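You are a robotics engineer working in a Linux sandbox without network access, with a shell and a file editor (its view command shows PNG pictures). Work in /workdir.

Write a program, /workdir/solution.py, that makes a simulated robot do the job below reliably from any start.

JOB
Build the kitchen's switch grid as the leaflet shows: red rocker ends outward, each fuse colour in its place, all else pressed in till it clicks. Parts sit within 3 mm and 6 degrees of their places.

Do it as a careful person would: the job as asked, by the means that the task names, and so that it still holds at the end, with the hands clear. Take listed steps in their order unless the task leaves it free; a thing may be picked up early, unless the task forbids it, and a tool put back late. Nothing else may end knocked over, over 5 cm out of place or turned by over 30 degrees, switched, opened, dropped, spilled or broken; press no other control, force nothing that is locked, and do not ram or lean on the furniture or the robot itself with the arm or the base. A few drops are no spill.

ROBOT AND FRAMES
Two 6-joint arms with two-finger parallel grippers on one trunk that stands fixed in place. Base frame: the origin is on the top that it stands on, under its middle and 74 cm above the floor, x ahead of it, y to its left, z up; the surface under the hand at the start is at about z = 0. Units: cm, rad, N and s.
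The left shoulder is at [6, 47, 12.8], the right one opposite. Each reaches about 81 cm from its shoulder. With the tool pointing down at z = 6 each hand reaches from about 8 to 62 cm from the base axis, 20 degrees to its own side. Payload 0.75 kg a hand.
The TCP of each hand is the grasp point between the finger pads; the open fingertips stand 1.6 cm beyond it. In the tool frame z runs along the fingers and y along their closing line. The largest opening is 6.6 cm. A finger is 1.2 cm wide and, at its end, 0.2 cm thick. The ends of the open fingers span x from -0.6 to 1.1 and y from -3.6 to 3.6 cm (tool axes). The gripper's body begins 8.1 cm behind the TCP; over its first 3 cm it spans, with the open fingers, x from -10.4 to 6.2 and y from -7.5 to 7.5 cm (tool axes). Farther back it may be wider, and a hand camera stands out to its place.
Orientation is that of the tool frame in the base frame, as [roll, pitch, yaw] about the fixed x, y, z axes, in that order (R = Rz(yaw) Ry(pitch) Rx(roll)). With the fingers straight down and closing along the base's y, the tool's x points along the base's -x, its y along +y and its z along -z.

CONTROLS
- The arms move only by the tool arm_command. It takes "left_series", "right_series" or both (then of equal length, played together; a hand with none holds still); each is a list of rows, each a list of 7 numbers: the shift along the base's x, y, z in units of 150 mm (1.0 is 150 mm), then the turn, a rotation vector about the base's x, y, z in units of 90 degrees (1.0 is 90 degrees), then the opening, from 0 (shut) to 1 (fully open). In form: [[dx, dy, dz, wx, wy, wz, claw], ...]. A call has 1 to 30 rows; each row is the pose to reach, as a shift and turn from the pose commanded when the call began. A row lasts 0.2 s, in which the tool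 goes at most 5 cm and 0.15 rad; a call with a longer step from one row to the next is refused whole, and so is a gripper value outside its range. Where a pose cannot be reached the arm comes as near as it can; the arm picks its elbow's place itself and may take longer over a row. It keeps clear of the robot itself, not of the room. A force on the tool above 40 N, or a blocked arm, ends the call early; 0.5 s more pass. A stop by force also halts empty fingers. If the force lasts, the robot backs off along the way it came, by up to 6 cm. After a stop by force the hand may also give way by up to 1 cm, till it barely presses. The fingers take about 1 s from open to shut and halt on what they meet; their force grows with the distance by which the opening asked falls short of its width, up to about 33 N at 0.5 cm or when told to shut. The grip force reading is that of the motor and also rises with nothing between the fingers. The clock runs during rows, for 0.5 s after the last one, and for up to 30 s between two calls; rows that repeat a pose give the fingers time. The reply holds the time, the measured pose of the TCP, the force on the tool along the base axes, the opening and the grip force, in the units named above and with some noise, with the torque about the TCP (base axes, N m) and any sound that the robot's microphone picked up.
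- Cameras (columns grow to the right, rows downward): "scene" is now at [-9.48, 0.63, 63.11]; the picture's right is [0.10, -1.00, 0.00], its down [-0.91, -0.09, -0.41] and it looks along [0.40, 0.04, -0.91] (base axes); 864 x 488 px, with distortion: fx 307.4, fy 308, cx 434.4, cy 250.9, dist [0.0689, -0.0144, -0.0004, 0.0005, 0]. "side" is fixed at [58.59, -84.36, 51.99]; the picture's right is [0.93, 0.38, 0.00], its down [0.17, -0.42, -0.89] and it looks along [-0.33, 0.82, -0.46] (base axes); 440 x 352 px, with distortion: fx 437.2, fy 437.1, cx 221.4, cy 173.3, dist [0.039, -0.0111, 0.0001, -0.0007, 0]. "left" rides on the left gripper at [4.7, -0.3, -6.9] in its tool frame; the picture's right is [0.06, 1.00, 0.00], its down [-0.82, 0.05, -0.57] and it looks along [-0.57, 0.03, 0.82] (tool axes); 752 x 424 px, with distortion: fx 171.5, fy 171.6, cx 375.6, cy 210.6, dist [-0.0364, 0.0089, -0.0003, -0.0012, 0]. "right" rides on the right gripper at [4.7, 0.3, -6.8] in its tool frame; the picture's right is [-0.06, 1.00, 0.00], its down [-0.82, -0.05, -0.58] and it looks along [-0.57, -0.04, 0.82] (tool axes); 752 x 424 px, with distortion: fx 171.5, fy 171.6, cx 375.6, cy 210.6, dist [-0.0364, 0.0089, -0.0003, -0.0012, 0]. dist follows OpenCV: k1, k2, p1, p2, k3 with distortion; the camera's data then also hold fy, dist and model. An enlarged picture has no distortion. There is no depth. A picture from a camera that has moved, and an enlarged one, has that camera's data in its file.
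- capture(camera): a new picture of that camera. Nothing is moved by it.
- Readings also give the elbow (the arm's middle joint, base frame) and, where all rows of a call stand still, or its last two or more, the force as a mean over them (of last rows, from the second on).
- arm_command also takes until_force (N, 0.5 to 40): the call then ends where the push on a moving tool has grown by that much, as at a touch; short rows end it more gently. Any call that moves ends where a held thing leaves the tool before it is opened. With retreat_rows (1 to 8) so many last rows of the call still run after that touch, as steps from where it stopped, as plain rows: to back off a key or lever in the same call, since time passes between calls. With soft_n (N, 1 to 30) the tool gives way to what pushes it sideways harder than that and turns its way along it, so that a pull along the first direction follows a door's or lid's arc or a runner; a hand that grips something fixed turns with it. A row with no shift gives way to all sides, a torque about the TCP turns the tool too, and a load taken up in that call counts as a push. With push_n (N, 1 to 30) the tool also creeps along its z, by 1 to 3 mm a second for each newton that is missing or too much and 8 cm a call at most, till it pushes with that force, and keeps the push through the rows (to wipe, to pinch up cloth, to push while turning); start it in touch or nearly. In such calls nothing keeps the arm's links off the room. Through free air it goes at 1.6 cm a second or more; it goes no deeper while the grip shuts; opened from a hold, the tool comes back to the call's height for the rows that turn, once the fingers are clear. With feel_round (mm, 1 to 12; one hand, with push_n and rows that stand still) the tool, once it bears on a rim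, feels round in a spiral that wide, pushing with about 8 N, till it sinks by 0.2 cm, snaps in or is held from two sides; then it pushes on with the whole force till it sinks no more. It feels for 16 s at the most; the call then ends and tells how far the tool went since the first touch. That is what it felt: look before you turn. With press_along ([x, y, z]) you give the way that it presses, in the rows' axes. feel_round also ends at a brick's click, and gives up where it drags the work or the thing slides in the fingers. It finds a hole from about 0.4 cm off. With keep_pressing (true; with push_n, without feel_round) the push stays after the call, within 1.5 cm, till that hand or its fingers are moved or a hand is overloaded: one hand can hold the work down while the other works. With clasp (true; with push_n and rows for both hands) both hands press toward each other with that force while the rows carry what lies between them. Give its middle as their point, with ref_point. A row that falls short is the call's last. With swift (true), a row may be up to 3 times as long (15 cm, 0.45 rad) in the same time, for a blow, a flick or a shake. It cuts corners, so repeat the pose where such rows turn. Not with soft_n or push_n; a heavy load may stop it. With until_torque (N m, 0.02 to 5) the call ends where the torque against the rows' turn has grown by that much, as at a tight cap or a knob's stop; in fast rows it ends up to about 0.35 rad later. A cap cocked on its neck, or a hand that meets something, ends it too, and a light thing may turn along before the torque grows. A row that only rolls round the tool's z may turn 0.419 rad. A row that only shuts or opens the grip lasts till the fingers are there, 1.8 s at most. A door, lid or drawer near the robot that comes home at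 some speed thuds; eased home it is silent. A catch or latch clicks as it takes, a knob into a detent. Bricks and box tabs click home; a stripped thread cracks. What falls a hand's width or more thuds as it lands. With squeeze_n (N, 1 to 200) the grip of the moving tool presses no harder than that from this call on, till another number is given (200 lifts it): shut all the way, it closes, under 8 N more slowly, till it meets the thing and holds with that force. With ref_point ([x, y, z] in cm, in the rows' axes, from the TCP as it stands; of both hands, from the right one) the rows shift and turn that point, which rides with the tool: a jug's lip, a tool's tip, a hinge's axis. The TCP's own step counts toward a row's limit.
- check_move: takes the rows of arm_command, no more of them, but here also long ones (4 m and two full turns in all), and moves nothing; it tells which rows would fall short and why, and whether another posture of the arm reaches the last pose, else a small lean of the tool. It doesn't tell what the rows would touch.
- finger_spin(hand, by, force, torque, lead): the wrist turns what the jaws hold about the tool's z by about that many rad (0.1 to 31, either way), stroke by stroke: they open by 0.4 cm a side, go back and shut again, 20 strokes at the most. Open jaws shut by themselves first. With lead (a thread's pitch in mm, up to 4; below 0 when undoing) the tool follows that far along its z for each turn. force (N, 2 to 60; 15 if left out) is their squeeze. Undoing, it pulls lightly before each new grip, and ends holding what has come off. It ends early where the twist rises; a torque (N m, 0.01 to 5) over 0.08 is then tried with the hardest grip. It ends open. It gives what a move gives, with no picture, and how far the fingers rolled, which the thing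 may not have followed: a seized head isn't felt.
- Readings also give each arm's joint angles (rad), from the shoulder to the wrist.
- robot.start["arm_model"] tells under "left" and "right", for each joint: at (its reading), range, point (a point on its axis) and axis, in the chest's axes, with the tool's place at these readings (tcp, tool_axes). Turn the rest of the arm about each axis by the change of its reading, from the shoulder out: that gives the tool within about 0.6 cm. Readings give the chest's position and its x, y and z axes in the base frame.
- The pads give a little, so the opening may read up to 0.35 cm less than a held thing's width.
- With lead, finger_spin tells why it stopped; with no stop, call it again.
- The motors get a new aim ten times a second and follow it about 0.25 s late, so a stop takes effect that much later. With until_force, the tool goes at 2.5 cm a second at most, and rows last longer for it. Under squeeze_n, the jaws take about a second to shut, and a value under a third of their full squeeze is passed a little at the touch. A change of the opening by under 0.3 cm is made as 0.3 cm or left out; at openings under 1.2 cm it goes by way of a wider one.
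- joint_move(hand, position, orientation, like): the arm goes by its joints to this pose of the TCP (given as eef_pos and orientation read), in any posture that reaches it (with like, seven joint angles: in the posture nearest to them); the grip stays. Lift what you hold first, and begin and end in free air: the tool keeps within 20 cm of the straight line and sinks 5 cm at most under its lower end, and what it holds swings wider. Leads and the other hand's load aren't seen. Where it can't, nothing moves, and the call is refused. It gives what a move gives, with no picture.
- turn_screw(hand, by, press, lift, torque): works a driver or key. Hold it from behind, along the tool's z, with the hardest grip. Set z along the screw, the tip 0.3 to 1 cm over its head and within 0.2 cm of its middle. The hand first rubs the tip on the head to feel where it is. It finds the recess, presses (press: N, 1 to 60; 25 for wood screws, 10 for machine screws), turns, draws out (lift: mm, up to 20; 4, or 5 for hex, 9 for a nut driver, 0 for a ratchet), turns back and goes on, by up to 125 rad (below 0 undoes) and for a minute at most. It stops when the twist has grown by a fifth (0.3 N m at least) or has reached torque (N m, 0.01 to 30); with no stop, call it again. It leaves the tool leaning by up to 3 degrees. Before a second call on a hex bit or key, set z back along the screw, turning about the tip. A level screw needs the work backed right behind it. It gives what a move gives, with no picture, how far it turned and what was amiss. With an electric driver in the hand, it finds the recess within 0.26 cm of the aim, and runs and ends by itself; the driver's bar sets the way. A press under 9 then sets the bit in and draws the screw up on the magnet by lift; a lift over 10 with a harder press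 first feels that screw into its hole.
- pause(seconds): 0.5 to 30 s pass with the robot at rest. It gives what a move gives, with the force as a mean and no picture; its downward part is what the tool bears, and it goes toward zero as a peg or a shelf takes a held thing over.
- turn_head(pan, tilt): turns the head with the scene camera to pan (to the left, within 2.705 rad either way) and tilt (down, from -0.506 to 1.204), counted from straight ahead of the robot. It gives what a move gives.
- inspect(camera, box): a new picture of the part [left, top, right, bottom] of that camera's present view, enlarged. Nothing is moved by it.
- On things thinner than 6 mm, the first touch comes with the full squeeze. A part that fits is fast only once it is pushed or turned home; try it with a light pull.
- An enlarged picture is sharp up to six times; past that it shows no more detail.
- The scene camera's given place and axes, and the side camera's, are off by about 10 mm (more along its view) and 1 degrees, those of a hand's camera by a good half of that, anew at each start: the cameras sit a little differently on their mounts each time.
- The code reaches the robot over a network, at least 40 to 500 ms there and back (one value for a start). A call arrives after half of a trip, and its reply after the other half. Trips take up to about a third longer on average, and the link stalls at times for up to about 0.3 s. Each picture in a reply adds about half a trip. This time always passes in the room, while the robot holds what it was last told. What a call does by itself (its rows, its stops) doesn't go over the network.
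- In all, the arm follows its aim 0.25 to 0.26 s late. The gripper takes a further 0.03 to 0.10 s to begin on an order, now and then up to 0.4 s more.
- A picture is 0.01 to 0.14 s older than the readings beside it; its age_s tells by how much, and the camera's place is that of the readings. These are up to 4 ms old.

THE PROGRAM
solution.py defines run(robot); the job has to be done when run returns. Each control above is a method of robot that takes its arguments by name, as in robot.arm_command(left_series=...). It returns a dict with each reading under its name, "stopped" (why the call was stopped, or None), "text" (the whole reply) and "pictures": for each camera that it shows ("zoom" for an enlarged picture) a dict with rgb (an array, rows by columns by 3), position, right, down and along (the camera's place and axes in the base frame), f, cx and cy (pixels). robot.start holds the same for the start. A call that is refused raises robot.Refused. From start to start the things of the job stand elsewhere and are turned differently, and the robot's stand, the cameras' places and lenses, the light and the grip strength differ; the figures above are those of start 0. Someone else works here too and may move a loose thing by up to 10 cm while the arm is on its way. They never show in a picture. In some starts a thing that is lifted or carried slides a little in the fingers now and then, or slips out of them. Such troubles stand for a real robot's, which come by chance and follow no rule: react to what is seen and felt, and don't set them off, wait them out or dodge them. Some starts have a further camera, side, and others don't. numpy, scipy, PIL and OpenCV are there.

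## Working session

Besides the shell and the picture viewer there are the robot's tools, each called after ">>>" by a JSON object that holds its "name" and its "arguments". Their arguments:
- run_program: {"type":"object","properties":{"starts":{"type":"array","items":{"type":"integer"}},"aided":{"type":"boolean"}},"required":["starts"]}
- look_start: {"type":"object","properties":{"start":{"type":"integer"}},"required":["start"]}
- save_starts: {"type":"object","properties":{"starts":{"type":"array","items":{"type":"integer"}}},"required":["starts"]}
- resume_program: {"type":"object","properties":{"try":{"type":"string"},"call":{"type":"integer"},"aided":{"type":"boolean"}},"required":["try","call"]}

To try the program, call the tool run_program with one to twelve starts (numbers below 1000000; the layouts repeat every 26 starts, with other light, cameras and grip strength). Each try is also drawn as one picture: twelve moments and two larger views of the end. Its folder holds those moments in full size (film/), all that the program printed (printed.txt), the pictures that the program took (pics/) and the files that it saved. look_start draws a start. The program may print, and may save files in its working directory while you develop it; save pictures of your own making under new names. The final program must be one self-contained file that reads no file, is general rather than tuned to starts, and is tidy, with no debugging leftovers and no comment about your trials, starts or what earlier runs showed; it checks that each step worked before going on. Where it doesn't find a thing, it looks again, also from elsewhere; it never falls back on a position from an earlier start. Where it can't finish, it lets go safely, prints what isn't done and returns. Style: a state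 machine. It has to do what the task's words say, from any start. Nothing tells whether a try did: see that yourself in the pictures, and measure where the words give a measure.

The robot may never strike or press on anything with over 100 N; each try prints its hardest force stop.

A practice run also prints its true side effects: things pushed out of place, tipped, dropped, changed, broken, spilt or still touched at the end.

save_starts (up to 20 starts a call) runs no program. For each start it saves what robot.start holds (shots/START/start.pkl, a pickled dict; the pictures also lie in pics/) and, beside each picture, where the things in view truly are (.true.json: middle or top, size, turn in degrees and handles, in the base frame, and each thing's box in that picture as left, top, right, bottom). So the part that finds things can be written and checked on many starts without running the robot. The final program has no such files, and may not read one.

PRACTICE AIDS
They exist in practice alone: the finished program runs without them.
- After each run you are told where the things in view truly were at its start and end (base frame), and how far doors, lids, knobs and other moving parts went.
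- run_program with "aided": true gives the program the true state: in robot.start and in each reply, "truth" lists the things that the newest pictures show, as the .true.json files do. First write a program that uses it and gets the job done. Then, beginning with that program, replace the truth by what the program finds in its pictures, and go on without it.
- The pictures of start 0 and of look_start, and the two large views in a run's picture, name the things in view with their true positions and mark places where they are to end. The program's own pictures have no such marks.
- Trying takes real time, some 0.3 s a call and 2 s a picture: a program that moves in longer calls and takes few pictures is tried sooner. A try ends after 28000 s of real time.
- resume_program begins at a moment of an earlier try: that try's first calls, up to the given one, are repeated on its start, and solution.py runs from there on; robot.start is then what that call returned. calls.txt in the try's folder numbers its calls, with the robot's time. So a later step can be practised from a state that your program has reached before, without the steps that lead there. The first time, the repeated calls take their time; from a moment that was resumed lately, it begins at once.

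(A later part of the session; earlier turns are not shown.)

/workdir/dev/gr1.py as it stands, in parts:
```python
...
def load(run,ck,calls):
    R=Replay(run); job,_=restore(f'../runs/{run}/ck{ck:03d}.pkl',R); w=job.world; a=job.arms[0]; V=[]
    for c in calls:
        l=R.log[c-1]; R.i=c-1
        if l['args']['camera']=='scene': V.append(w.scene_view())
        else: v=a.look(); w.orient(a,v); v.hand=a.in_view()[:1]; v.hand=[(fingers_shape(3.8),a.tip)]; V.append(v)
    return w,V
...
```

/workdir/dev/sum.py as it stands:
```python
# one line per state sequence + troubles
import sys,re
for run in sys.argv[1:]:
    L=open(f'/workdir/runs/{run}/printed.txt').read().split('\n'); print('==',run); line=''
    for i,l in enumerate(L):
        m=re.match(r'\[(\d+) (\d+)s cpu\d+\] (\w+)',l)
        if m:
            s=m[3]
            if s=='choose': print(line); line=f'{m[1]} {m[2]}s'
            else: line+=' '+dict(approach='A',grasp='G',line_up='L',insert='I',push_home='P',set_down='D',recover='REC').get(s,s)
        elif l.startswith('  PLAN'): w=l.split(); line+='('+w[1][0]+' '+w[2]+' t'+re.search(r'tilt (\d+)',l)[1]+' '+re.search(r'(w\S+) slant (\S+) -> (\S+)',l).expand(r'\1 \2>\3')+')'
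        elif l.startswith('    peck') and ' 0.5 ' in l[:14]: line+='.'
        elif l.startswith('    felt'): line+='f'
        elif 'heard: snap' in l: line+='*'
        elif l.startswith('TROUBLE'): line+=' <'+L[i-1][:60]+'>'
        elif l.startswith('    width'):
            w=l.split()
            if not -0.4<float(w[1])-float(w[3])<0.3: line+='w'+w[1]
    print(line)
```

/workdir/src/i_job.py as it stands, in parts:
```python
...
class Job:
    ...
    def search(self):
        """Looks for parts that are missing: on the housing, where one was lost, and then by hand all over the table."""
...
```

```bash
cd /workdir; python dev/sum.py 023_start123 023_start125 023_start105 023_start104 023_start122| cut -c1-900; grep -n -E "^\S+: " runs/023_start1{23,25,05,04,22,11}/printed.txt | cut -c1-200 | head -40
```

```text
== 023_start123
 begin calibrate
31 51s A(l grommet t0 w2.6 0>0) G L I. P*
44 67s A(l grommet t0 w2.6 0>0) G L I... P*
61 86s A(l frame t0 w2.1 0>0) G L I. P*
77 101s A(l switch t86 w4.6 -37>49) G D
87 115s A(l switch t0 w3.4 0>0) G L I. P*
102 132s A(l switch t66 w3.4 -3>63) Gw3.90
109 142s A(l switch t66 w3.4 17>-49) look_closer A(l switch t67 w3.4 18>-49) G D
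125 164s A(l switch t0 w3.4 0>0) G L I. P*
138 178s A(l switch t86 w3.4 37>-49) look_closer A(l switch t86 w3.4 37>-49) G D
151 194s A(l switch t0 w3.4 0>0) G L I. P*
165 211s A(l switch t86 w4.6 -4>-4) G D
175 223s A(l switch t86 w4.6 -37>49) G D
187 240s A(l switch t0 w3.4 7>7) G L I. P*
201 257s A(r holder t0 w2.5 0>0) G L I... L I. P*
227 284s A(r holder t0 w2.5 0>0) G L I. P*
242 302s A(r holder t0 w2.5 -6>-7) G L I.. P*
259 323s A(r holder t0 w2.5 -14>-14) G L I. P*
274 340s A(r red t0 w2.0 6>7) G L I. P check_seat
287 354s A(r brown t0 w2.0 6>7) G L I. P check_seat
302 369s A(r brown t85 w2.0 -19>-19) G D
312 381s A(r brown t85 w2.0 -36>49) G D <set_down: the right arm was hindered: stopped in row 6 (righ> REC search
363 436s A(r black t85 w2.0 40>40) look_closer A(r black t85 w1.9 0>0) G D
377 457s A(r black t86 w2.0 -37>49) G D
391 474s A(r black t0 w2.0 0>0) G L I.. P check_seat
406 489s search <search: no brown fuse is to be found> REC search <search: no brown fuse is to be found> REC search <search: no brown fuse is to be found> REC search <search: no brown fuse is to be found> REC search <search: no brown fuse is to be found> REC search <search: no brown fuse is to be found> REC search <search: no brown fuse is to be found> REC search <search: no brown fuse is to be found> REC search <search: no brown fuse is to be found> REC search <search: no brown fuse is to be found> REC search <search: no brown fuse is to be found> REC search <search: no brown fuse is to be found> REC search <search: no brown fuse is to be found> REC search <search: no brown fuse is to be found> REC search <search: no brown fuse is to be found> REC search <search: no brown fuse is to be found> REC search <search: no brown fuse is to be found> REC
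== 023_start125
 begin calibrate
31 60s A(l grommet t0 w2.6 6>7) G L I. P*
44 79s A(l grommet t179 w2.6 12>12) G D
54 94s A(l grommet t180 w2.6 -40>49) G D
64 112s A(r grommet t90 w2.6 48>-42) look_closer A(r grommet t90 w2.6 48>-42) G D
81 139s A(r grommet t0 w2.6 0>0) G L I. P*
100 164s A(l frame t0 w2.1 0>0) G L I. P L I. P*
135 208s A(l switch t86 w4.6 -23>63) G D
146 225s A(l switch t0 w3.4 0>0) G L I. P*
161 246s A(l switch t115 w4.6 10>-14)(l switch t115 w4.6 10>-14) G D
171 261s A(l switch t90 w4.6 -41>49) G D
183 280s A(l switch t0 w3.4 0>0) G L I. P*
198 300s A(l switch t98 w3.8 -8>15) G D
208 315s A(l switch t86 w4.6 -37>49) G D
218 330s A(l switch t0 w3.4 -7>-7) G L I. P*
231 348s A(l switch t86 w4.6 39>39) look_closer A(l switch t86 w4.6 39>40) G D
244 366s A(l switch t85 w4.6 -36>49) G D
254 381s A(l switch t0 w3.4 7>7) G L I.. P*
270 402s A(r holder t96 w4.6 -43>56) G D
283 423s A(r holder t0 w2.5 0>0) G L I. P*
297 441s A(r holder t86 w2.5 -30>56) G D
310 461s A(r holder t0 w2.5 0>0) G L I. P*
323 478s A(r holder t86 w4.6 -2>-1) G D
333 492s A(r holder t85 w4.6 -36>49) G D
343 506s A(r holder t0 w2.5 0>0) G L I. P*
358 525s A(r holder t111 w5.1 14>30) Gw4.27 D
368 541s A(r holder t86 w4.6 -37>49)(r holder t86 w4.6 -37>49) G D
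378 556s A(r holder t0 w2.5 0>0) G L I.. P*
397 580s A(r brown t85 w2.0 -36>49) G D
407 595s A(r brown t0 w2.0 0>0) G L I. P check_seat
422 613s A(r red t85 w2.0 -36>49) G D
433 631s A(r red t0 w2.0 0>0) G L I. P check_seat
446 647s A(r black t85 w2.0 -5>-4) G D
456 661s A(r black t86 w2.0 -37>49) G D
467 679s A(r black t0 w2.0 0>0) G L I. P check_seat
482 698s A(r brown t86 w3.8 0>0) G D
492 712s A(r brown t86 w1.4 -37>49) G D
502 726s A(r brown t0 w2.0 0>0) G L I.. P check_seat
518 746s A(r plate t0 w3.4 7>7) G L lay_plate check_seat
545 779s look_closer A(r plate t0 w3.4 14>14) G
554 792s look_closer A(r plate t0 w3.4 -14>-14) G
564 806s look_closer A(r plate t0 w2.1 21>21) G
573 820s look_closer A(r plate t0 w2.1 -14>-14) G L lay_platef check_seat <check_seat: the plate is not to be seen in its seat> REC
615 874s look_closer press*
626 895s
== 023_start105
 begin calibrate
31 54s A(l grommet t0 w2.6 0>0)(l grommet t179 w2.6 4>5) G D
42 71s A(l grommet t0 w2.6 0>0) G L I. P*
62 95s A(l grommet t179 w2.6 -40>49) G D
73 116s A(r grommet t90 w2.6 -41>49) look_closer A(r grommet t90 w2.6 -41>49) G D
92 147s A(l grommet t0 w2.6 7>7) G L I.. P*
110 170s A(l frame t0 w2.1 0>0) G L I. P*
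130 193s A(l switch t86 w4.6 -37>49) G D
141 211s A(l switch t0 w3.4 0>0) G L I. P*
155 229s A(l switch t80 w4.6 -37>49) G D
166 246s A(l switch t0 w3.4 0>0) G L I. P*
181 264s A(l switch t86 w4.6 -23>63) G D
192 280s A(l switch t0 w3.4 0>0) G L I. P*
209 301s A(l switch t86 w4.6 -4>-4) G D
219 314s A(l switch t86 w4.6 -37>49) G D
230 330s A(l switch t0 w3.4 0>0) G L I.. P*
246 350s A(r holder t0 w2.5 0>0) G L I. P*
261 369s A(r holder t0 w2.5 7>7) G L I.. P*
279 390s A(r holder t0 w2.5 7>7) G L I.. P*
299 413s A(r holder t0 w2.5 14>14) G L I.. P*
315 433s A(r red t0 w2.0 7>7) G L I.. P check_seat
331 452s A(l black t0 w2.0 0>0) G L I. P check_seat
345 470s A(r brown t85 w2.0 -36>49) G D
357 489s A(l brown t0 w2.0 0>0) G L I. P check_seat
372 508s A(r brown t85 w2.0 -5>-5) G D
384 525s A(r brown t85 w2.0 -29>56) G D
395 542s A(r brown t0 w2.0 0>0) G L I. P check_seat
408 557s A(r plate t0 w3.4 13>14) G L <line_up: the right arm was hindered: stopped in row 4 (right> REC
424 568s A(r plate t0 w3.4 14>14) G L lay_plate check_seat press*
455 612s
== 023_start104
 begin calibrate
31 69s A(l grommet t0 w2.6 0>0) G L I. P*
44 91s A(l grommet t88 w2.6 -39>49) look_closer A(l grommet t90 w2.6 -41>49) G D
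58 120s A(l grommet t0 w2.6 0>0) G L I. P*
73 144s A(l frame t0 w2.1 0>0) G L I. P*
90 170s A(l switch t86 w4.6 -37>49) G D
100 190s A(l switch t0 w3.4 0>0) G L I. P*
113 210s A(l switch t85 w4.6 -35>56) G D
125 233s A(l switch t0 w3.4 0>0) G L I. P*
138 253s A(r switch t112 w4.6 -23>0) G D
149 272s A(r switch t90 w4.6 -34>56)
151 275s A(l switch t86 w4.6 2>1) G D
162 294s A(l switch t85 w4.6 -36>49) G D
174 316s A(l switch t0 w3.4 7>7) G L I. P*
187 336s A(l switch t86 w4.6 -11>-12) G D
197 352s A(l switch t85 w4.6 -43>42) G D
208 373s A(r switch t0 w3.4 0>0) G L I.. P*
224 399s A(r holder t0 w2.5 0>0) G L <line_up: the right arm was hindered: stopped in row 4 (right> REC
240 413s A(r holder t0 w2.5 0>0) G L I. P*
254 451s A(r holder t57 w2.5 36>-21) look_closer A(r holder t57 w2.5 36>-21) G L I. P*
273 481s A(r holder t86 w4.6 -37>49) G D
283 499s A(r holder t0 w2.5 0>0) G L I. P*
297 521s A(r holder t86 w2.5 -30>56) G D
307 539s A(l holder t0 w2.5 0>0) G L I. P*
321 562s A(r brown t0 w2.0 0>0) G L I. P check_seat
335 585s A(r red t0 w2.0 13>14) G L I. P check_seat
352 611s A(r black t86 w2.0 -37>49) G D
365 632s A(l black t0 w2.0 0>0) G L I.. P check_seat
381 657s A(r brown t85 w1.4 0>0) G D
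392 677s A(r brown t86 w1.4 -37>49) G D
402 693s A(r brown t0 w2.0 0>0) G L I... P check_seat
422 724s A(r plate t0 w3.4 0>0) G L <line_up: the right arm was hindered: stopped in row 10 (righ> REC
439 743s A(r plate t4 w3.4 -4>0) G L lay_plate check_seat
459 779s look_closer A(r plate t0 w3.4 0>0) G L lay_platef check_seat press*
495 852s
== 023_start122
 begin calibrate
31 54s A(l grommet t0 w2.6 0>0) G L I. P*
46 72s A(l grommet t0 w2.6 7>7) G L I.. P*
61 90s A(l frame t0 w2.1 0>0) G L I. P*
78 107s A(l switch t86 w4.6 -30>56) G D
88 121s A(l switch t0 w3.4 0>0) Gw3.90
95 130s A(l switch t0 w3.4 0>0) look_closer A(l switch t0 w3.4 0>0) G L I. P*
114 154s A(l switch t86 w4.6 -37>49) G D
125 170s A(l switch t0 w3.4 7>7) G L I. P*
143 190s A(l switch t96 w4.6 -37>63)(l switch t95 w4.6 -36>63) G D
153 205s A(r switch t0 w3.4 0>0) G L I. P*
167 223s A(l switch t108 w4.6 15>-7) G D
178 237s A(l switch t90 w4.6 -41>49) G D
189 252s A(l switch t0 w3.4 7>7) G L I. P*
206 272s A(r holder t53 w2.5 -32>21) G L I. P*
220 290s A(r holder t77 w3.6 13>27) G D
230 302s A(r holder t86 w4.6 -29>56) G D <set_down: the right arm was hindered: stopped in row 5 (righ> REC
247 315s A(r holder t86 w4.6 -30>56) G D
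257 338s A(r holder t0 w2.5 0>0) G L I. P*
270 351s A(r holder t84 w3.6 13>34) G D
280 364s A(r holder t86 w4.6 -30>56) G D <set_down: the right arm was hindered: stopped in row 11 (rig> REC
297 378s A(r holder t179 w2.5 -17>-17) G D
309 401s A(r holder t179 w4.6 46>-42) look_closer A(r holder t179 w4.6 47>-42) G D
321 416s A(r holder t90 w4.6 48>-42) look_closer A(r holder t86 w4.6 -23>63) G D
334 433s A(r holder t0 w2.5 0>0) G L I. P*
349 449s A(r holder t72 w4.8 -22>-33) G D
359 462s A(r holder t86 w4.6 -37>49) G D
370 478s A(l holder t0 w2.5 0>0) G L I. P*
388 498s A(r red t0 w2.0 7>7) G L <line_up: the right arm was hindered: stopped in row 7 (right> REC
405 512s A(r brown t0 w2.0 0>0) G L I. P check_seat
420 533s A(r brown t0 w2.0 6>7) G L I. P check_seat
434 548s A(r red t86 w3.6 -4>-4) G D
444 559s A(r red t85 w2.0 -29>56) G D
454 574s A(r red t0 w2.0 7>7) G L I. P check_seat
467 587s A(r black t85 w3.9 0>0) G D replan(r black t86 w3.9 0>0) D
479 602s A(r black t85 w2.0 -29>56) look_closer A(r black t86 w2.0 -30>56) G D
495 623s A(r black t0 w2.0 0>0) G L I. P check_seat
508 637s A(r plate t0 w2.5 14>14)(r plate t0 w2.5 14>14) G L lay_plate check_seat press*
536 666s
runs/023_start123/printed.txt:487:set_down: the right arm was hindered: stopped in row 6 (right hand): the held thing left the tool; the commanded pose is now the measured one
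runs/023_start123/printed.txt:596:search: no brown fuse is to be found
runs/023_start123/printed.txt:614:search: no brown fuse is to be found
runs/023_start123/printed.txt:632:search: no brown fuse is to be found
runs/023_start123/printed.txt:650:search: no brown fuse is to be found
runs/023_start123/printed.txt:668:search: no brown fuse is to be found
runs/023_start123/printed.txt:686:search: no brown fuse is to be found
runs/023_start123/printed.txt:704:search: no brown fuse is to be found
runs/023_start123/printed.txt:722:search: no brown fuse is to be found
runs/023_start123/printed.txt:740:search: no brown fuse is to be found
runs/023_start123/printed.txt:758:search: no brown fuse is to be found
runs/023_start123/printed.txt:776:search: no brown fuse is to be found
runs/023_start123/printed.txt:794:search: no brown fuse is to be found
runs/023_start123/printed.txt:812:search: no brown fuse is to be found
runs/023_start123/printed.txt:830:search: no brown fuse is to be found
runs/023_start123/printed.txt:848:search: no brown fuse is to be found
runs/023_start123/printed.txt:866:search: no brown fuse is to be found
runs/023_start123/printed.txt:884:search: no brown fuse is to be found
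runs/023_start125/printed.txt:895:check_seat: the plate is not to be seen in its seat
runs/023_start105/printed.txt:611:line_up: the right arm was hindered: stopped in row 4 (right hand): the held thing left the tool; the commanded pose is now the measured one
runs/023_start104/printed.txt:343:line_up: the right arm was hindered: stopped in row 4 (right hand): the held thing left the tool; the commanded pose is now the measured one
runs/023_start104/printed.txt:664:line_up: the right arm was hindered: stopped in row 10 (right hand): the held thing left the tool; the commanded pose is now the measured one
runs/023_start122/printed.txt:354:set_down: the right arm was hindered: stopped in row 5 (right hand): the held thing left the tool; the commanded pose is now the measured one
runs/023_start122/printed.txt:427:set_down: the right arm was hindered: stopped in row 11 (right hand): the held thing left the tool; the commanded pose is now the measured one
runs/023_start122/printed.txt:582:line_up: the right arm was hindered: stopped in row 7 (right hand): the held thing left the tool; the commanded pose is now the measured one
```

```bash
cd /workdir && python dev/tr.py 023_start123 310 322 | cut -c1-300; sed -n 470,490p runs/023_start123/printed.txt | cut -c1-200; python - <<'E'
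import pickle,numpy as np
log=pickle.load(open('runs/023_start123/log.pkl','rb'))['log']
for i,l in enumerate(log):
    if 310<i<322 and l['reply'].get('stopped'):
        r=np.array(l['args']['right_series']); print(i,l['args'].get('swift')); print(np.c_[r[:,:3]*15,r[:,3:6]*90].round(1)); print(l['reply']['text'][-700:]); print([t for t in l['reply']['truth'] if 'carrier' in t['name']])
E
```

```text
310  r n1 [26.3, -42.6, 1.95] slant 21 F[-8, 1, 21] w1.88 g33    | carrier [25.6, -41.4, 0.7] y92 t86
311  r n4 [26.01, -42.43, 4.87] slant 21 F[-1, 0, -3] w4.29 g0    | carrier [25.5, -41.4, 0.6] y97 t86
312 choose/approach r n11 [24.82, -44.5, 6.53] slant 34 F[2, -1, 2] w3.19 g0  
313  r n4 [25.52, -44.72, 3.51] slant 37 F[-1, 0, 2] w3.19 g0  
314  inspect
315 grasp r n2 [25.75, -44.38, 3.06] slant 37 F[1, -1, 2] w3.19 g0  
316  r n1 [25.53, -43.28, 1.62] slant 37 F[1, -3, 6] w3.20 g0  
317  r n2 [25.36, -43.27, 1.61] slant 37 F[-3, -5, 9] w1.88 g33    | carrier [25.4, -41.3, 0.6] y98 t86
318 set_down r n12 [30.63, -40.96, 14.02] slant 34 F[0, 1, 0] w0.00 g26 thud, thud stopped in row 6 (right hand): the held thing left the tool; the comma  | carrier [62.6, -77.7, -72.2] y72 t133
319 recover r n2 [30.63, -40.96, 14.02] slant 34 F[2, -1, 0] w0.00 g26    | carrier [62.6, -77.4, -73.4] y-108 t86
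320  r n6 [23.05, -45.44, 25.44] slant 2 F[0, -1, -3] w0.00 g26  
321  inspect
322  inspect
    landed [-0.4  1.1  0.4  0.   0.5 -0.6] [0.4 0.6 3.5]
    width 1.89 of 2.00 [-0.3 -0.5  0.6  0.2  0.5 -0.6]
[307 376s cpu67] set_down
    orient right  blur 5 tries 2 sup 0.20 n 58 [-1.  -0.   0.7 -2.6  4.2 -0.3]
    hold sup 0.32 (0.32) n 240 [-1.1  0.2 -1.   0.3  0.  -0.4]
    down [-2.5 -0.9  1.  -0.3  0.3 -0.4] [-8.   1.  20.7]
[312 381s cpu67] choose
[312 381s cpu68] approach
  PLAN right brown fuse [ 26.6 -41.3   0.6] tilt 85 w2.0 slant -36 -> 49 spot [15.  20.   2.6] cost 3.2
    orient right  blur 9 tries 0 sup 0.45 n 75 [-0.3  0.5  0.2  1.5 -1.6  1.9]
    variants [('brown fuse', 7.64), ('black fuse', 0.55)]
    examine 1 brown fuse q1.25 sup0.47 spill0.02 tilt 85 True rise -0.00 [ 0.2 -1.3  0.2 -0.   0.  -0.2]
[315 386s cpu68] grasp
    landed [-1.6 -0.  -1.6 -0.2  0.1  0. ] [ 0.7 -2.8  6.1]
    width 1.88 of 2.00 [-1.3 -1.8 -1.2  0.2  0.2 -0.1]
[318 389s cpu68] set_down
   TEXT heard: thud, thud | stopped in row 6 (right hand): the held thing left the tool; the commanded pose is now the measured one
set_down: the right arm was hindered: stopped in row 6 (right hand): the held thing left the tool; the commanded pose is now the measured one
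TROUBLE Trouble
[319 391s cpu68] recover
  follow housing [ 0.07 -0.02  0.    0.   -0.    0.  ] 0.51 265
318 True
[[ 1.000e-01 -3.000e-01  5.900e+00 -9.000e-01 -3.000e-01 -4.000e-01]
 [ 2.000e-01 -7.000e-01  1.190e+01 -1.900e+00 -7.000e-01 -8.000e-01]
 [ 9.000e-01 -5.000e-01  1.200e+01 -1.800e+00 -2.300e+00  1.600e+00]
 [ 2.900e+00  4.000e-01  1.240e+01 -1.700e+00 -6.900e+00  8.500e+00]
 [ 5.800e+00  2.200e+00  1.300e+01 -1.100e+00 -1.390e+01  1.910e+01]
 [ 9.300e+00  5.500e+00  1.360e+01  2.000e-01 -2.290e+01  3.270e+01]
 [ 1.270e+01  1.060e+01  1.400e+01  2.500e+00 -3.330e+01  4.840e+01]
 [ 1.510e+01  1.740e+01  1.440e+01  6.000e+00 -4.490e+01  6.540e+01]
 [ 1.580e+01  2.570e+01  1.450e+01  1.070e+01 -5.720e+01  8.250e+01]
 [ 1.430e+01  3.450e+01  1.430e+01  1.660e+01 -7.000e+01  9.880e+01]
 [ 1.070e+01  4.300e+01  1.400e+01  2.340e+01 -8.300e+01  1.133e+02]
 [ 5.500e+00  5.030e+01  1.360e+01  3.050e+01 -9.570e+01  1.251e+02]]
 [0.117, -0.579, 0.0, 2.011, -0.056, 1.74, 0.106]
left_elbow: [-5.41, 48.28, 41.18]
right_eef_pos: [30.63, -40.96, 14.02]
right_orientation: [2.935, -0.562, 2.196]
right_ft_force: [0.5, 0.6, -0.5]
right_moment: [0.03, 0.01, -0.01]
right_grip_width: 0.0
right_gripper_force: 25.7
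right_joint angles: [-0.175, -0.173, 0.0, 2.185, 0.543, 1.424, 0.668]
right_elbow: [6.7, -47.09, 43.38]
right joints allow a turn about the tool's z of: [2.269, -3.665]
chest position: [0.01, 0.01, 12.81]
chest axes: [[1.0, 0.0, 0.0], [0.0, 1.0, 0.0], [0.0, 0.0, 1.0]]
head pan, tilt: [0.002, 0.998]
heard: thud, thud
stopped in row 6 (right hand): the held thing left the tool; the commanded pose is now the measured one
[{'name': 'fuse carrier', 'centre': [28.1, 1.6, 6.8], 'size': [1.4, 2.0, 3.6], 'yaw': 92.0, 'tilt': 0, 'foot_top_z': [5.0, 8.6]}, {'name': 'fuse carrier', 'centre': [28.0, 4.3, 6.8], 'size': [1.4, 2.0, 3.6], 'yaw': -87.0, 'tilt': 1, 'foot_top_z': [5.0, 8.6]}, {'name': 'fuse carrier', 'centre': [62.6, -77.7, -72.2], 'size': [1.4, 2.0, 3.6], 'yaw': 72.0, 'tilt': 133, 'foot_top_z': [-73.9, -70.5]}, {'name': 'fuse carrier', 'centre': [24.2, -8.7, 0.6], 'size': [1.4, 2.0, 3.6], 'yaw': -64.0, 'tilt': 86, 'foot_top_z': [-0.2, 1.5]}]
```

View /workdir/runs/023_start123/film.png

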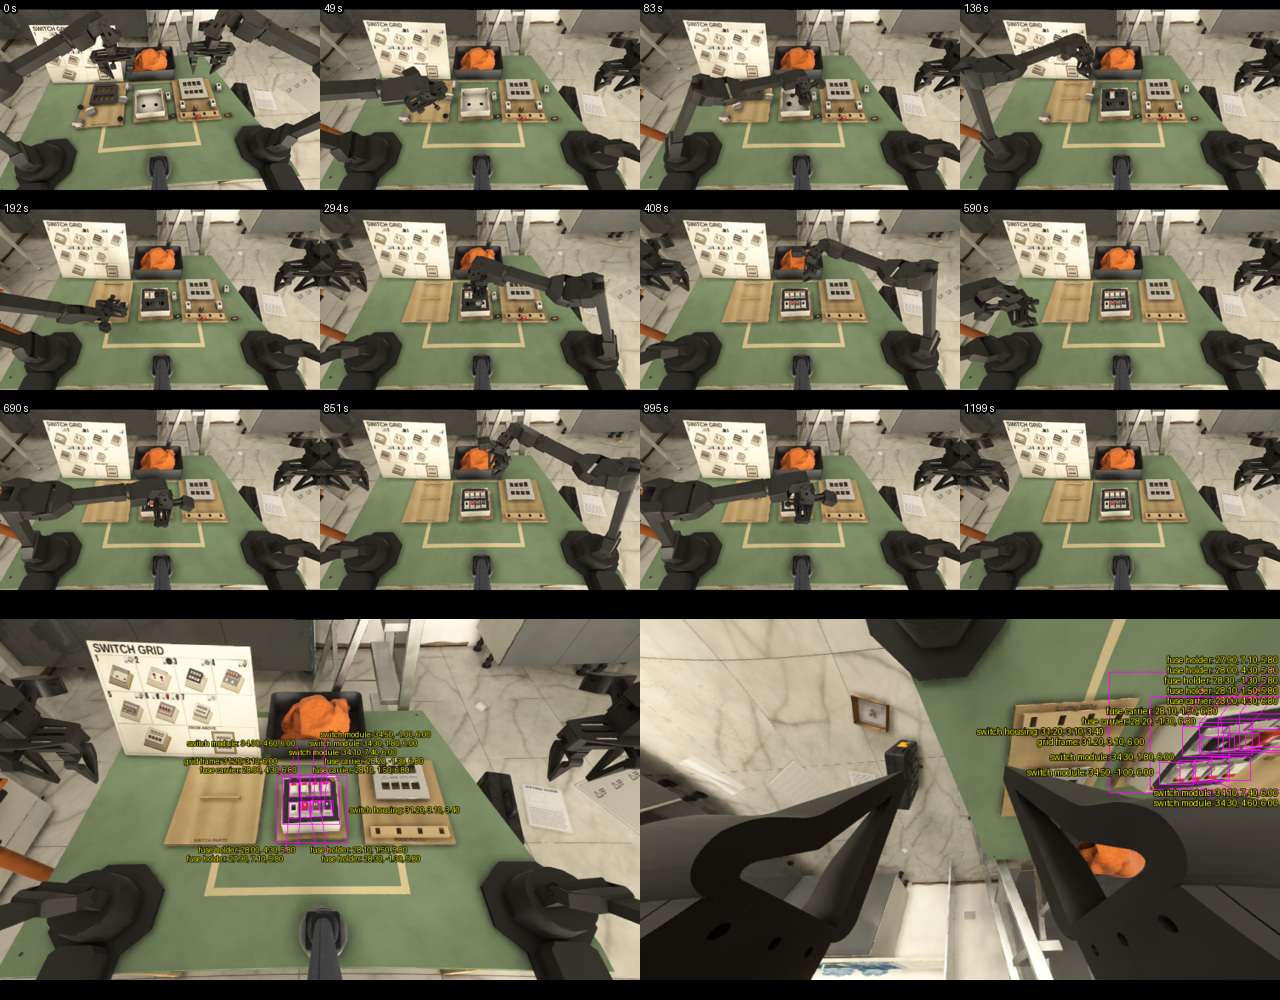

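```bash
cd /workdir && cat > dev/sl1.py <<'E'
import pickle,glob,numpy as np,re
n=0
for run in sorted(glob.glob('runs/01[4679]_*')+glob.glob('runs/02[23]_*')):
    try: log=pickle.load(open(run+'/log.pkl','rb'))['log']
    except Exception: continue
    n+=1
    for i,l in enumerate(log):
        r=l['reply']
        if 'left the tool' in (r.get('stopped') or ''):
            h='left' if 'left_series' in l['args'] else 'right'
            key=lambda t:(t['name'],tuple(t['centre']))
            known={key(t) for m in log[:i] for t in m['reply'].get('truth') or []}
            new=[t for m in log[i:i+12] for t in m['reply'].get('truth') or [] if key(t) not in known]
            p=np.array(r[h+'_eef_pos']); p0=np.array(log[i-1]['reply'][h+'_eef_pos'])
            t=new[-1] if new else None
            print(run[5:],i,h[0],'from',p0.round(0),'at',p.round(0),re.search(r'row \d+',r['stopped'])[0],len(l['args'][h+'_series']),r.get('heard'),'->',t and (t['name'],t['centre']),t and round(np.hypot(*(np.array(t['centre'])-p)[:2]),1))
print(n)
E
python dev/sl1.py
```

```text
014_start54 87 l from [40. 27.  4.] at [33. 16. 11.] row 8 11 None -> ('grid frame', [36.2, 19.9, 2.5]) 4.8
014_start60 269 l from [25. 32.  6.] at [35.  8. 13.] row 9 9 None -> ('switch module', [31.6, 8.3, 7.6]) 3.2
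014_start60 288 l from [33. 41.  4.] at [30.  9. 15.] row 9 11 None -> ('switch module', [27.2, 16.4, 2.0]) 8.2Traceback (most recent call last):
  File "/workdir/dev/sl1.py", line 14, in <module>
    p=np.array(r[h+'_eef_pos']); p0=np.array(log[i-1]['reply'][h+'_eef_pos'])
                                             ~~~~~~~~~~~~~~~~~^^^^^^^^^^^^^^
KeyError: 'right_eef_pos'
```

```bash
cd /workdir && sed -i "s/p0=np.array(log\[i-1\]\['reply'\]\[h+'_eef_pos'\])/p0=np.array(next(m['reply'][h+'_eef_pos'] for m in log[i-1::-1] if h+'_eef_pos' in m['reply']))/" dev/sl1.py && python dev/sl1.py
```

```text
014_start54 87 l from [40. 27.  4.] at [33. 16. 11.] row 8 11 None -> ('grid frame', [36.2, 19.9, 2.5]) 4.8
014_start60 269 l from [25. 32.  6.] at [35.  8. 13.] row 9 9 None -> ('switch module', [31.6, 8.3, 7.6]) 3.2
014_start60 288 l from [33. 41.  4.] at [30.  9. 15.] row 9 11 None -> ('switch module', [27.2, 16.4, 2.0]) 8.2
014_start64 540 r from [25.  2. 12.] at [ 13. -18.   7.] row 9 9 None -> ('fuse carrier', [12.5, -20.3, 0.6]) 2.6
017_start53 101 l from [40. 33.  3.] at [27. 19. 10.] row 7 9 None -> ('switch module', [34.8, 19.7, 1.3]) 7.8
017_start59 280 r from [ 30. -33.   3.] at [ 13. -19.   6.] row 12 12 None -> None None
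017_start59 281 r from [ 13. -19.   6.] at [ 13. -19.   7.] row 1 1 None -> None None
017_start62 174 l from [29. 34.  6.] at [28.  9. 13.] row 7 7 None -> ('switch module', [28.1, 9.4, 7.4]) 0.4
022_start115 197 l from [25.  3. 17.] at [22. -4. 12.] row 9 9 None -> ('switch module', [23.4, -4.0, 7.7]) 1.0
022_start117 272 r from [ 30. -26.   4.] at [ 29. -26.  11.] row 5 11 None -> ('fuse holder', [29.8, -27.0, 3.0]) 1.0
023_start104 229 r from [ 29. -25.   5.] at [30. -7. 15.] row 4 7 None -> ('fuse holder', [30.2, -24.1, 3.0]) 16.8
023_start104 427 r from [ 44. -29.   4.] at [ 38. -15.  12.] row 10 11 None -> None None
023_start105 413 r from [ 44. -17.   4.] at [ 43. -10.  14.] row 4 9 None -> None None
023_start122 235 r from [ 13. -14.   2.] at [ 12. -18.   8.] row 5 12 None -> ('fuse holder', [15.5, -21.0, 1.2]) 4.5
023_start122 285 r from [ 13. -14.   2.] at [ 11. -13.   8.] row 11 17 None -> ('fuse holder', [14.0, -4.5, 1.8]) 9.5
023_start122 394 r from [ 41. -37.   6.] at [32. -1. 14.] row 7 8 None -> ('fuse carrier', [40.0, -11.5, 0.6]) 13.5
023_start123 318 r from [ 25. -43.   2.] at [ 31. -41.  14.] row 6 12 thud, thud -> ('fuse carrier', [62.6, -77.4, -73.4]) 48.5
023_start141 243 r from [ 15. -21.   6.] at [ 15. -21.   6.] row 1 2 None -> ('fuse holder', [18.5, -21.2, 1.2]) 3.1
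52
```

```bash
cd /workdir && sed -n '/\[518 /,/\[615 /p' runs/023_start125/printed.txt | grep -v "orient right  blur" | cut -c1-150; python dev/tr.py 023_start125 532 606 | grep -v "^[0-9]*  inspect$" | cut -c1-170
```

```text
[518 746s cpu101] choose
[518 746s cpu101] approach
  PLAN right plate [ 40.5 -25.1   2.4] tilt 0 w3.4 slant 7 -> 7 seat [34.4  0.2  7.2] cost 0.7
    turned 0.44
    examine 1 plate sup [0.63 0.42 0.41] [ 0.1  0.  -0.1  0.   0.1  0. ]
[520 749s cpu102] grasp
    landed [ 2.2 -1.2  0.7  0.1  0.3  0.1] [0.8 1.4 1.4]
    width 3.29 of 3.36 [ 2.1 -1.8  1.5  0.2  0.2  0. ]
[523 753s cpu102] line_up
    orient right housing blur 3 tries 0 sup 0.47 n 224 [ 0.  -0.1 -0.4  0.2  0.1  0.3]
    housing [ 0.   0.   0.1 -0.   0.  -0. ]
    orient right housing blur 3 tries 0 sup 0.41 n 310 [-0.1 -0.5 -0.   1.6 -1.3  0.8]
    housing [-0.   0.3  0.  -0.   0.  -0. ]
    hold sup 0.62 (0.62) n 362 [ 0.3  0.3 -0.1 -0.1 -0.6  0.4]
    over [-2.9 -2.  -4.9 -0.1  0.3 -0.2]
    orient right housing blur 3 tries 5 sup 0.39 n 294 [ 0.2  0.  -0.4  1.1  0.9 -0.1]
    housing [-0.1 -0.2  0.1 -0.  -0.   0. ]
    hold sup 0.63 (0.63) n 362 [ 0. -0.  0.  0.  0.  0.]
    over [ 0.5 -3.  -2.8  0.   0.  -0.3]
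    orient right housing blur 3 tries 0 sup 0.44 n 313 [ 0.1 -0.5 -0.2  1.8  0.7  0.9]
    housing [ 0.   0.2  0.1 -0.1 -0.  -0. ]
    hold sup 0.63 (0.63) n 362 [-0.1 -0.  -0.  -0.  -0.  -0. ]
    over [ 1.2 -2.2  2.5  0.1  0.1 -0.1]
    orient right housing blur 3 tries 5 sup 0.36 n 270 [-0.5 -0.1  0.   1.9 -1.  -0.8]
    housing [ 0.3 -0.1 -0.  -0.   0.   0. ]
    hold sup 0.61 (0.61) n 362 [0.  0.  0.1 0.  0.1 0. ]
    over [ 0.8 -1.3  2.7  0.2 -0.4 -0.1]
    orient right housing blur 3 tries 5 sup 0.31 n 225 [-0.3 -0.1 -0.2  0.4  1.  -0.7]
    housing [ 0.4  0.1  0.1 -0.  -0.   0. ]
    hold sup 0.70 (0.70) n 362 [-0.1 -0.  -0.  -0.   0.  -0. ]
    over [-1.2 -0.8  2.   0.2  0.1 -0. ]
[535 766s cpu107] lay_plate
    peck [-1.4 -0.2  0.1  0.2 -0.   0.1] [ 1.2  1.3 12.2]
    peck [ 2.2 -0.1  0.5  0.5 -0.4 -0.2] [ 1.9  1.5 12.9]
    peck [ 1.3 -0.3  0.1  0.6 -0.4 -0.2] [ 2.   3.5 13.2]
    peck [-0.  -0.8 -0.2  0.6 -0.4 -0.3] [-1.7 -2.9  6.9]
[544 779s cpu107] check_seat
    orient right housing blur 3 tries 5 sup 0.15 n 73 [ 0.2 -1.1  0.6 -0.6  0.3 -7. ]
    seat sup 0.40 q1.07 [ 0.8 -1.1  8.8  0.2 -0.3 -0.4]
[545 779s cpu108] choose
[545 779s cpu108] look_closer
    turned 0.38
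    examine 2 plate sup [0.45 0.27 0.26] [ 0.2 -0.2  0.2  0.   0.1 -0.1]
[549 785s cpu109] approach
  PLAN right plate [34.5  0.1  7.9] tilt 0 w3.4 slant 14 -> 14 seat [34.4  0.2  7.2] cost 1.9
    turned 0.32
    examine 1 plate sup [0.41 0.19 0.22] [-0.2  0.1  0.  -0.1 -0.  -0. ]
[551 788s cpu110] grasp
    landed [-1.  -0.3 -5.6  0.2 -0.4 -0.1] [1.7 0.9 2. ]
[554 792s cpu110] choose
[554 792s cpu110] look_closer
    turned 0.35
    examine 2 plate sup [0.43 0.26 0.26] [ 0.4 -0.1  0.2 -0.1  0.1  0.1]
[558 797s cpu111] approach
  PLAN right plate [34.5  0.   7.9] tilt 0 w3.4 slant -14 -> -14 seat [34.4  0.2  7.2] cost 2.2
    turned 0.41
    examine 1 plate sup [0.45 0.26 0.3 ] [-0.1 -0.2 -0.3  0.2 -0.3 -0.1]
[561 802s cpu111] grasp
    landed [ 2.1 -0.2 -7.7 -0.3  0.4 -0.3] [0.6 0.5 1.8]
[564 806s cpu111] choose
[564 806s cpu111] look_closer
    turned 0.37
    examine 2 plate sup [0.45 0.24 0.28] [-0.  -0.2  0.2 -0.   0.  -0. ]
[568 812s cpu112] approach
  PLAN right plate [34.5  0.   7.9] tilt 0 w2.1 slant 21 -> 21 seat [34.4  0.2  7.2] cost 3.0
    turned 0.41
    examine 1 plate sup [0.55 0.26 0.27] [-0.2  0.   0.1 -0.1  0.3  0.1]
[570 816s cpu113] grasp
    landed [-1.9  0.5 -5.1  0.1 -0.4 -0.3] [1.1 1.2 1.7]
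[573 820s cpu113] choose
[573 820s cpu113] look_closer
    turned 0.39
    examine 2 plate sup [0.49 0.3  0.29] [-0.   0.   0.2  0.1 -0.2  0.1]
[577 824s cpu114] approach
  PLAN right plate [34.5  0.   7.9] tilt 0 w2.1 slant -14 -> -14 seat [34.4  0.2  7.2] cost 2.8
    turned 0.47
    examine 1 plate sup [0.46 0.24 0.2 ] [-0.3  0.  -0.5 -0.1 -0.1 -0.2]
[579 827s cpu114] grasp
    landed [ 0.6  1.3 -4.2 -0.2  0.2  0.2] [-0.3  1.3  2. ]
    again  [ 0.2  0.9 -1.9 -0.2  0.2  0.2] [0.9 1.  2.1]
    again  [-0.2  0.2 -0.9 -0.1 -0.   0.2] [-2.1 -3.9 -0.2]
    width 2.00 of 2.08 [-1.  -0.2 -0.5 -0.  -0.2  0.2]
[584 833s cpu114] line_up
    orient right housing blur 3 tries 0 sup 0.57 n 679 [ 1.  -0.3 -0.5  1.8  4.8 -0.3]
    housing [-0.3 -0.   0.1 -0.1 -0.1  0. ]
    orient right housing blur 3 tries 0 sup 0.45 n 205 [ 1.1  0.  -0.3 -0.5 -0.3 -4.1]
    housing [-0.9  0.2  0.1  0.   0.   0.2]
    hold sup 0.58 (0.58) n 390 [-0.6 -0.1 -0.1  0.2  0.3 -0.2]
    over [-7.4 -0.7 -7.8 -0.9  0.5  0.7]
    orient right housing blur 3 tries 0 sup 0.49 n 170 [-0.9  0.1  0.5  1.7 -1.7  0. ]
    housing [ 0.5 -0.3 -0.2 -0.   0.   0. ]
    hold sup 0.56 (0.56) n 390 [-0.  -0.  -0.   0.1  0.  -0. ]
    over [ 0.3 -2.6 -2.2 -0.4  0.3 -0.2]
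    orient right housing blur 3 tries 0 sup 0.46 n 190 [-0.9 -0.4  0.4  1.7 -3.7  1.7]
    housing [ 0.2  0.2 -0.2 -0.   0.1 -0.1]
    hold sup 0.57 (0.57) n 390 [-0.  0.  0. -0.  0.  0.]
    over [-0.1 -2.7  2.5  0.2 -0.1 -0. ]
    orient right housing blur 3 tries 0 sup 0.40 n 178 [ 0.3 -0.   0.2 -0.1  0.3 -4. ]
    housing [-0.1  0.3 -0.1  0.  -0.   0.2]
    hold sup 0.59 (0.59) n 378 [ 0.  -0.1 -0.  -0.  -0.1  0. ]
    over [ 0.1 -2.   0.7  0.1  0.  -0.2]
[594 841s cpu116] lay_plate
    peck [-0.3 -2.2  0.2  0.2 -0.  -0.1] [-2.5 -4.9  8.9]
    peck [ 1.3  1.3  0.2  0.3 -0.1 -0.2] [-0.6 -1.6 12.8]
    peck [-0.2  1.3 -0.   0.4 -0.  -0.1] [-1.1 -3.4  9. ]
    peck [-0.6  0.7 -1.   0.4 -0.1 -0.2] [ 0.5  0.9 10.8]
   TEXT the right tool went since the first touch: [0.02, -0.2, -0.16]
    felt [-0.1  0.5 -2.9  2.  -0.3  1.3] [ -6.4 -11.7  10.9]
[604 870s cpu116] check_seat
    orient right housing blur 3 tries 5 sup 0.15 n 55 [  1.7   7.8   1.7   1.8   1.9 -40.5]
    seat sup 0.14 q0.67 [ 0.  -0.   0.6 -0.4  0.1  0.1]
check_seat: the plate is not to be seen in its seat
TROUBLE Trouble
[605 870s cpu116] recover
  follow housing [-1.38 -1.69  0.   -0.    0.    0.13] 0.33 162
  follow plate [-1.48 -1.65  0.11 -0.01  0.    0.11] 0.65 419
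[615 874s cpu119] choose
533  r n1 [33.7, 0.35, 9.85] slant 7 F[1, 1, 1] w3.29 g33  
535 lay_plate r n2 [33.74, 0.33, 9.26] slant 7 F[1, 1, 12] w3.29 g33    | carrier [39.9, -5.0, 6.8] y3 t0  | module [31.2, 0.7, 6.0] y3 t0  | holder [39.9, -5.0, 5.8] y3 
536  r n1 [34.0, 0.24, 9.65] slant 7 F[-5, -8, -3] w3.29 g33  
537  r n2 [34.1, 0.33, 9.3] slant 8 F[2, 2, 13] w3.29 g33  
538  r n1 [33.96, 0.19, 9.34] slant 7 F[-3, -3, -3] w3.29 g33  
539  r n2 [34.01, 0.32, 9.27] slant 8 F[2, 4, 13] w3.29 g33  
540  r n1 [33.88, 0.13, 9.47] slant 7 F[-4, -7, -3] w3.29 g33  
541  r n2 [33.88, 0.27, 9.23] slant 8 F[-2, -3, 7] w3.29 g33  
542  r n4 [33.98, 0.17, 9.88] slant 8 F[0, -1, -3] w4.00 g0    | module [31.2, 0.7, 6.0] y2 t1
543  r n2 [33.96, 0.19, 12.03] slant 8 F[-1, -1, -4] w5.59 g0  
544 check_seat inspect
545 choose/look_closer r n6 [35.96, -2.03, 14.59] slant 1 F[-6, -8, -2] w6.48 g0  
547  r n10 [36.47, -2.34, 14.41] slant 11 F[2, 2, 1] w6.48 g0  
549 approach r n5 [36.82, -0.33, 11.79] slant 15 F[7, 8, 2] w4.48 g0  
551 grasp r n2 [36.83, -0.21, 11.54] slant 15 F[3, 3, 1] w4.48 g0  
552  r n1 [36.82, 0.29, 10.12] slant 15 F[2, 1, 2] w4.48 g0  
553  r n3 [36.83, -0.51, 12.41] slant 15 F[0, 0, -2] w4.48 g0  
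554 choose/look_closer r n5 [35.63, -1.74, 14.57] slant 1 F[-4, -10, -3] w6.48 g0  
556  r n7 [36.14, -2.81, 13.84] slant 12 F[5, 8, 1] w6.48 g0  
558 approach r n10 [36.8, -1.37, 12.28] slant 13 F[6, 8, 2] w4.48 g0  
559  r n5 [36.8, -0.95, 11.91] slant 14 F[7, 8, 0] w4.48 g0  
561 grasp r n2 [36.84, -0.77, 11.35] slant 15 F[6, 6, 0] w4.48 g0  
562  r n1 [36.8, -0.23, 10.19] slant 15 F[1, 0, 2] w4.48 g0  
563  r n3 [36.83, -1.12, 12.61] slant 15 F[0, 2, -2] w4.48 g0  
564 choose/look_closer r n12 [35.64, -1.72, 14.74] slant 0 F[-6, -10, -4] w6.48 g0  
566  r n7 [34.38, -1.55, 13.96] slant 11 F[6, 10, 2] w6.48 g0  
568 approach r n9 [29.17, -1.29, 12.24] slant 22 F[3, 8, 0] w3.29 g0  
570 grasp r n2 [28.96, -1.05, 11.99] slant 22 F[-3, -3, 0] w3.29 g0  
571  r n1 [28.98, -0.22, 10.18] slant 22 F[1, 1, 2] w3.29 g0  
572  r n3 [29.21, -1.38, 12.38] slant 22 F[0, 0, -3] w3.29 g0  
573 choose/look_closer r n3 [35.77, -1.72, 14.56] slant 1 F[-6, -9, -3] w6.48 g0  
575  r n7 [34.31, -1.99, 13.82] slant 11 F[4, 7, 1] w6.48 g0  
577 approach r n8 [28.93, -1.4, 11.91] slant 14 F[4, 6, 0] w3.29 g0  
579 grasp r n2 [28.9, -1.04, 11.68] slant 15 F[0, 1, 1] w3.29 g0  
580  r n1 [29.13, -0.6, 9.77] slant 15 F[0, 1, 2] w3.29 g0  
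581  r n1 [29.09, -0.58, 9.53] slant 15 F[1, 1, 2] w3.29 g0  
582  r n1 [29.03, -0.59, 9.43] slant 15 F[-2, -4, 0] w3.29 g0  
583  r n2 [28.99, -0.66, 9.37] slant 15 F[-3, -5, 0] w2.00 g33  
584 line_up r n4 [38.82, -6.26, 13.16] slant 15 F[0, 0, 1] w2.00 g33  
586  r n3 [28.02, -0.6, 11.66] slant 14 F[4, 8, -2] w2.00 g33  
588  r n1 [28.87, -0.74, 12.12] slant 14 F[-1, -3, -5] w2.00 g33  
590  r n1 [28.87, -0.75, 11.04] slant 15 F[1, 1, 1] w2.00 g33  
592  r n1 [28.9, -0.69, 9.77] slant 15 F[0, 1, 1] w2.00 g33  
594 lay_plate r n2 [28.9, -0.67, 9.34] slant 14 F[-2, -5, 9] w2.00 g33  
595  r n1 [28.93, -0.57, 9.47] slant 14 F[-4, -6, -3] w2.00 g33  
596  r n2 [29.07, -0.32, 9.34] slant 15 F[-1, -2, 13] w2.00 g33  
597  r n1 [28.94, -0.48, 9.5] slant 14 F[-1, -2, -3] w2.00 g33  
598  r n3 [28.92, -0.32, 9.33] slant 15 F[-1, -3, 9] w2.00 g33  
599  r n1 [28.87, -0.49, 9.38] slant 14 F[0, 0, -3] w2.00 g33    | module [31.2, 0.7, 6.0] y2 t0
600  r n3 [28.88, -0.38, 9.23] slant 15 F[0, 1, 11] w2.00 g33  
601  r n2 [28.9, -0.6, 9.06] slant 16 F[-6, -12, 11] w2.00 g33    | module [31.2, 0.8, 6.0] y2 t0
602  r n4 [28.15, -1.22, 9.14] slant 14 F[-2, -4, -8] w2.73 g1    | housing [35.1, -2.5, 3.4] y6 t0  | carrier [31.3, -6.0, 6.8] y-175 t0  | carrier [34.1, -5.7, 6.8] y-1
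603  r n2 [27.87, -1.44, 10.28] slant 13 F[1, 1, -9] w4.35 g1    | housing [35.3, -2.6, 4.0] y7 t5  | carrier [31.8, -6.1, 7.8] y-173 t5  | carrier [34.6, -5.8, 7.6] y-17
604 check_seat inspect  | housing [35.3, -2.7, 4.0] y7 t5  | carrier [31.8, -6.2, 7.8] y-173 t5  | grommet [31.8, -3.1, 3.1] y-109 t5  | grommet [38.6, -2.3, 2.6] y130 t5
605 recover r n2 [27.24, -2.11, 12.44] slant 11 F[-2, -2, -9] w5.05 g0    | housing [34.2, -3.4, 5.3] y9 t14  | carrier [31.5, -6.9, 9.6] y-172 t14  | carrier [34.2, -6.5
606  r n9 [23.87, -47.39, 25.77] slant 3 F[2, 0, 3] w5.05 g0    | housing [34.1, -3.8, 3.4] y10 t0  | carrier [30.5, -7.6, 6.8] y-169 t0  | carrier [33.2, -7.1, 6.8] y-17
```

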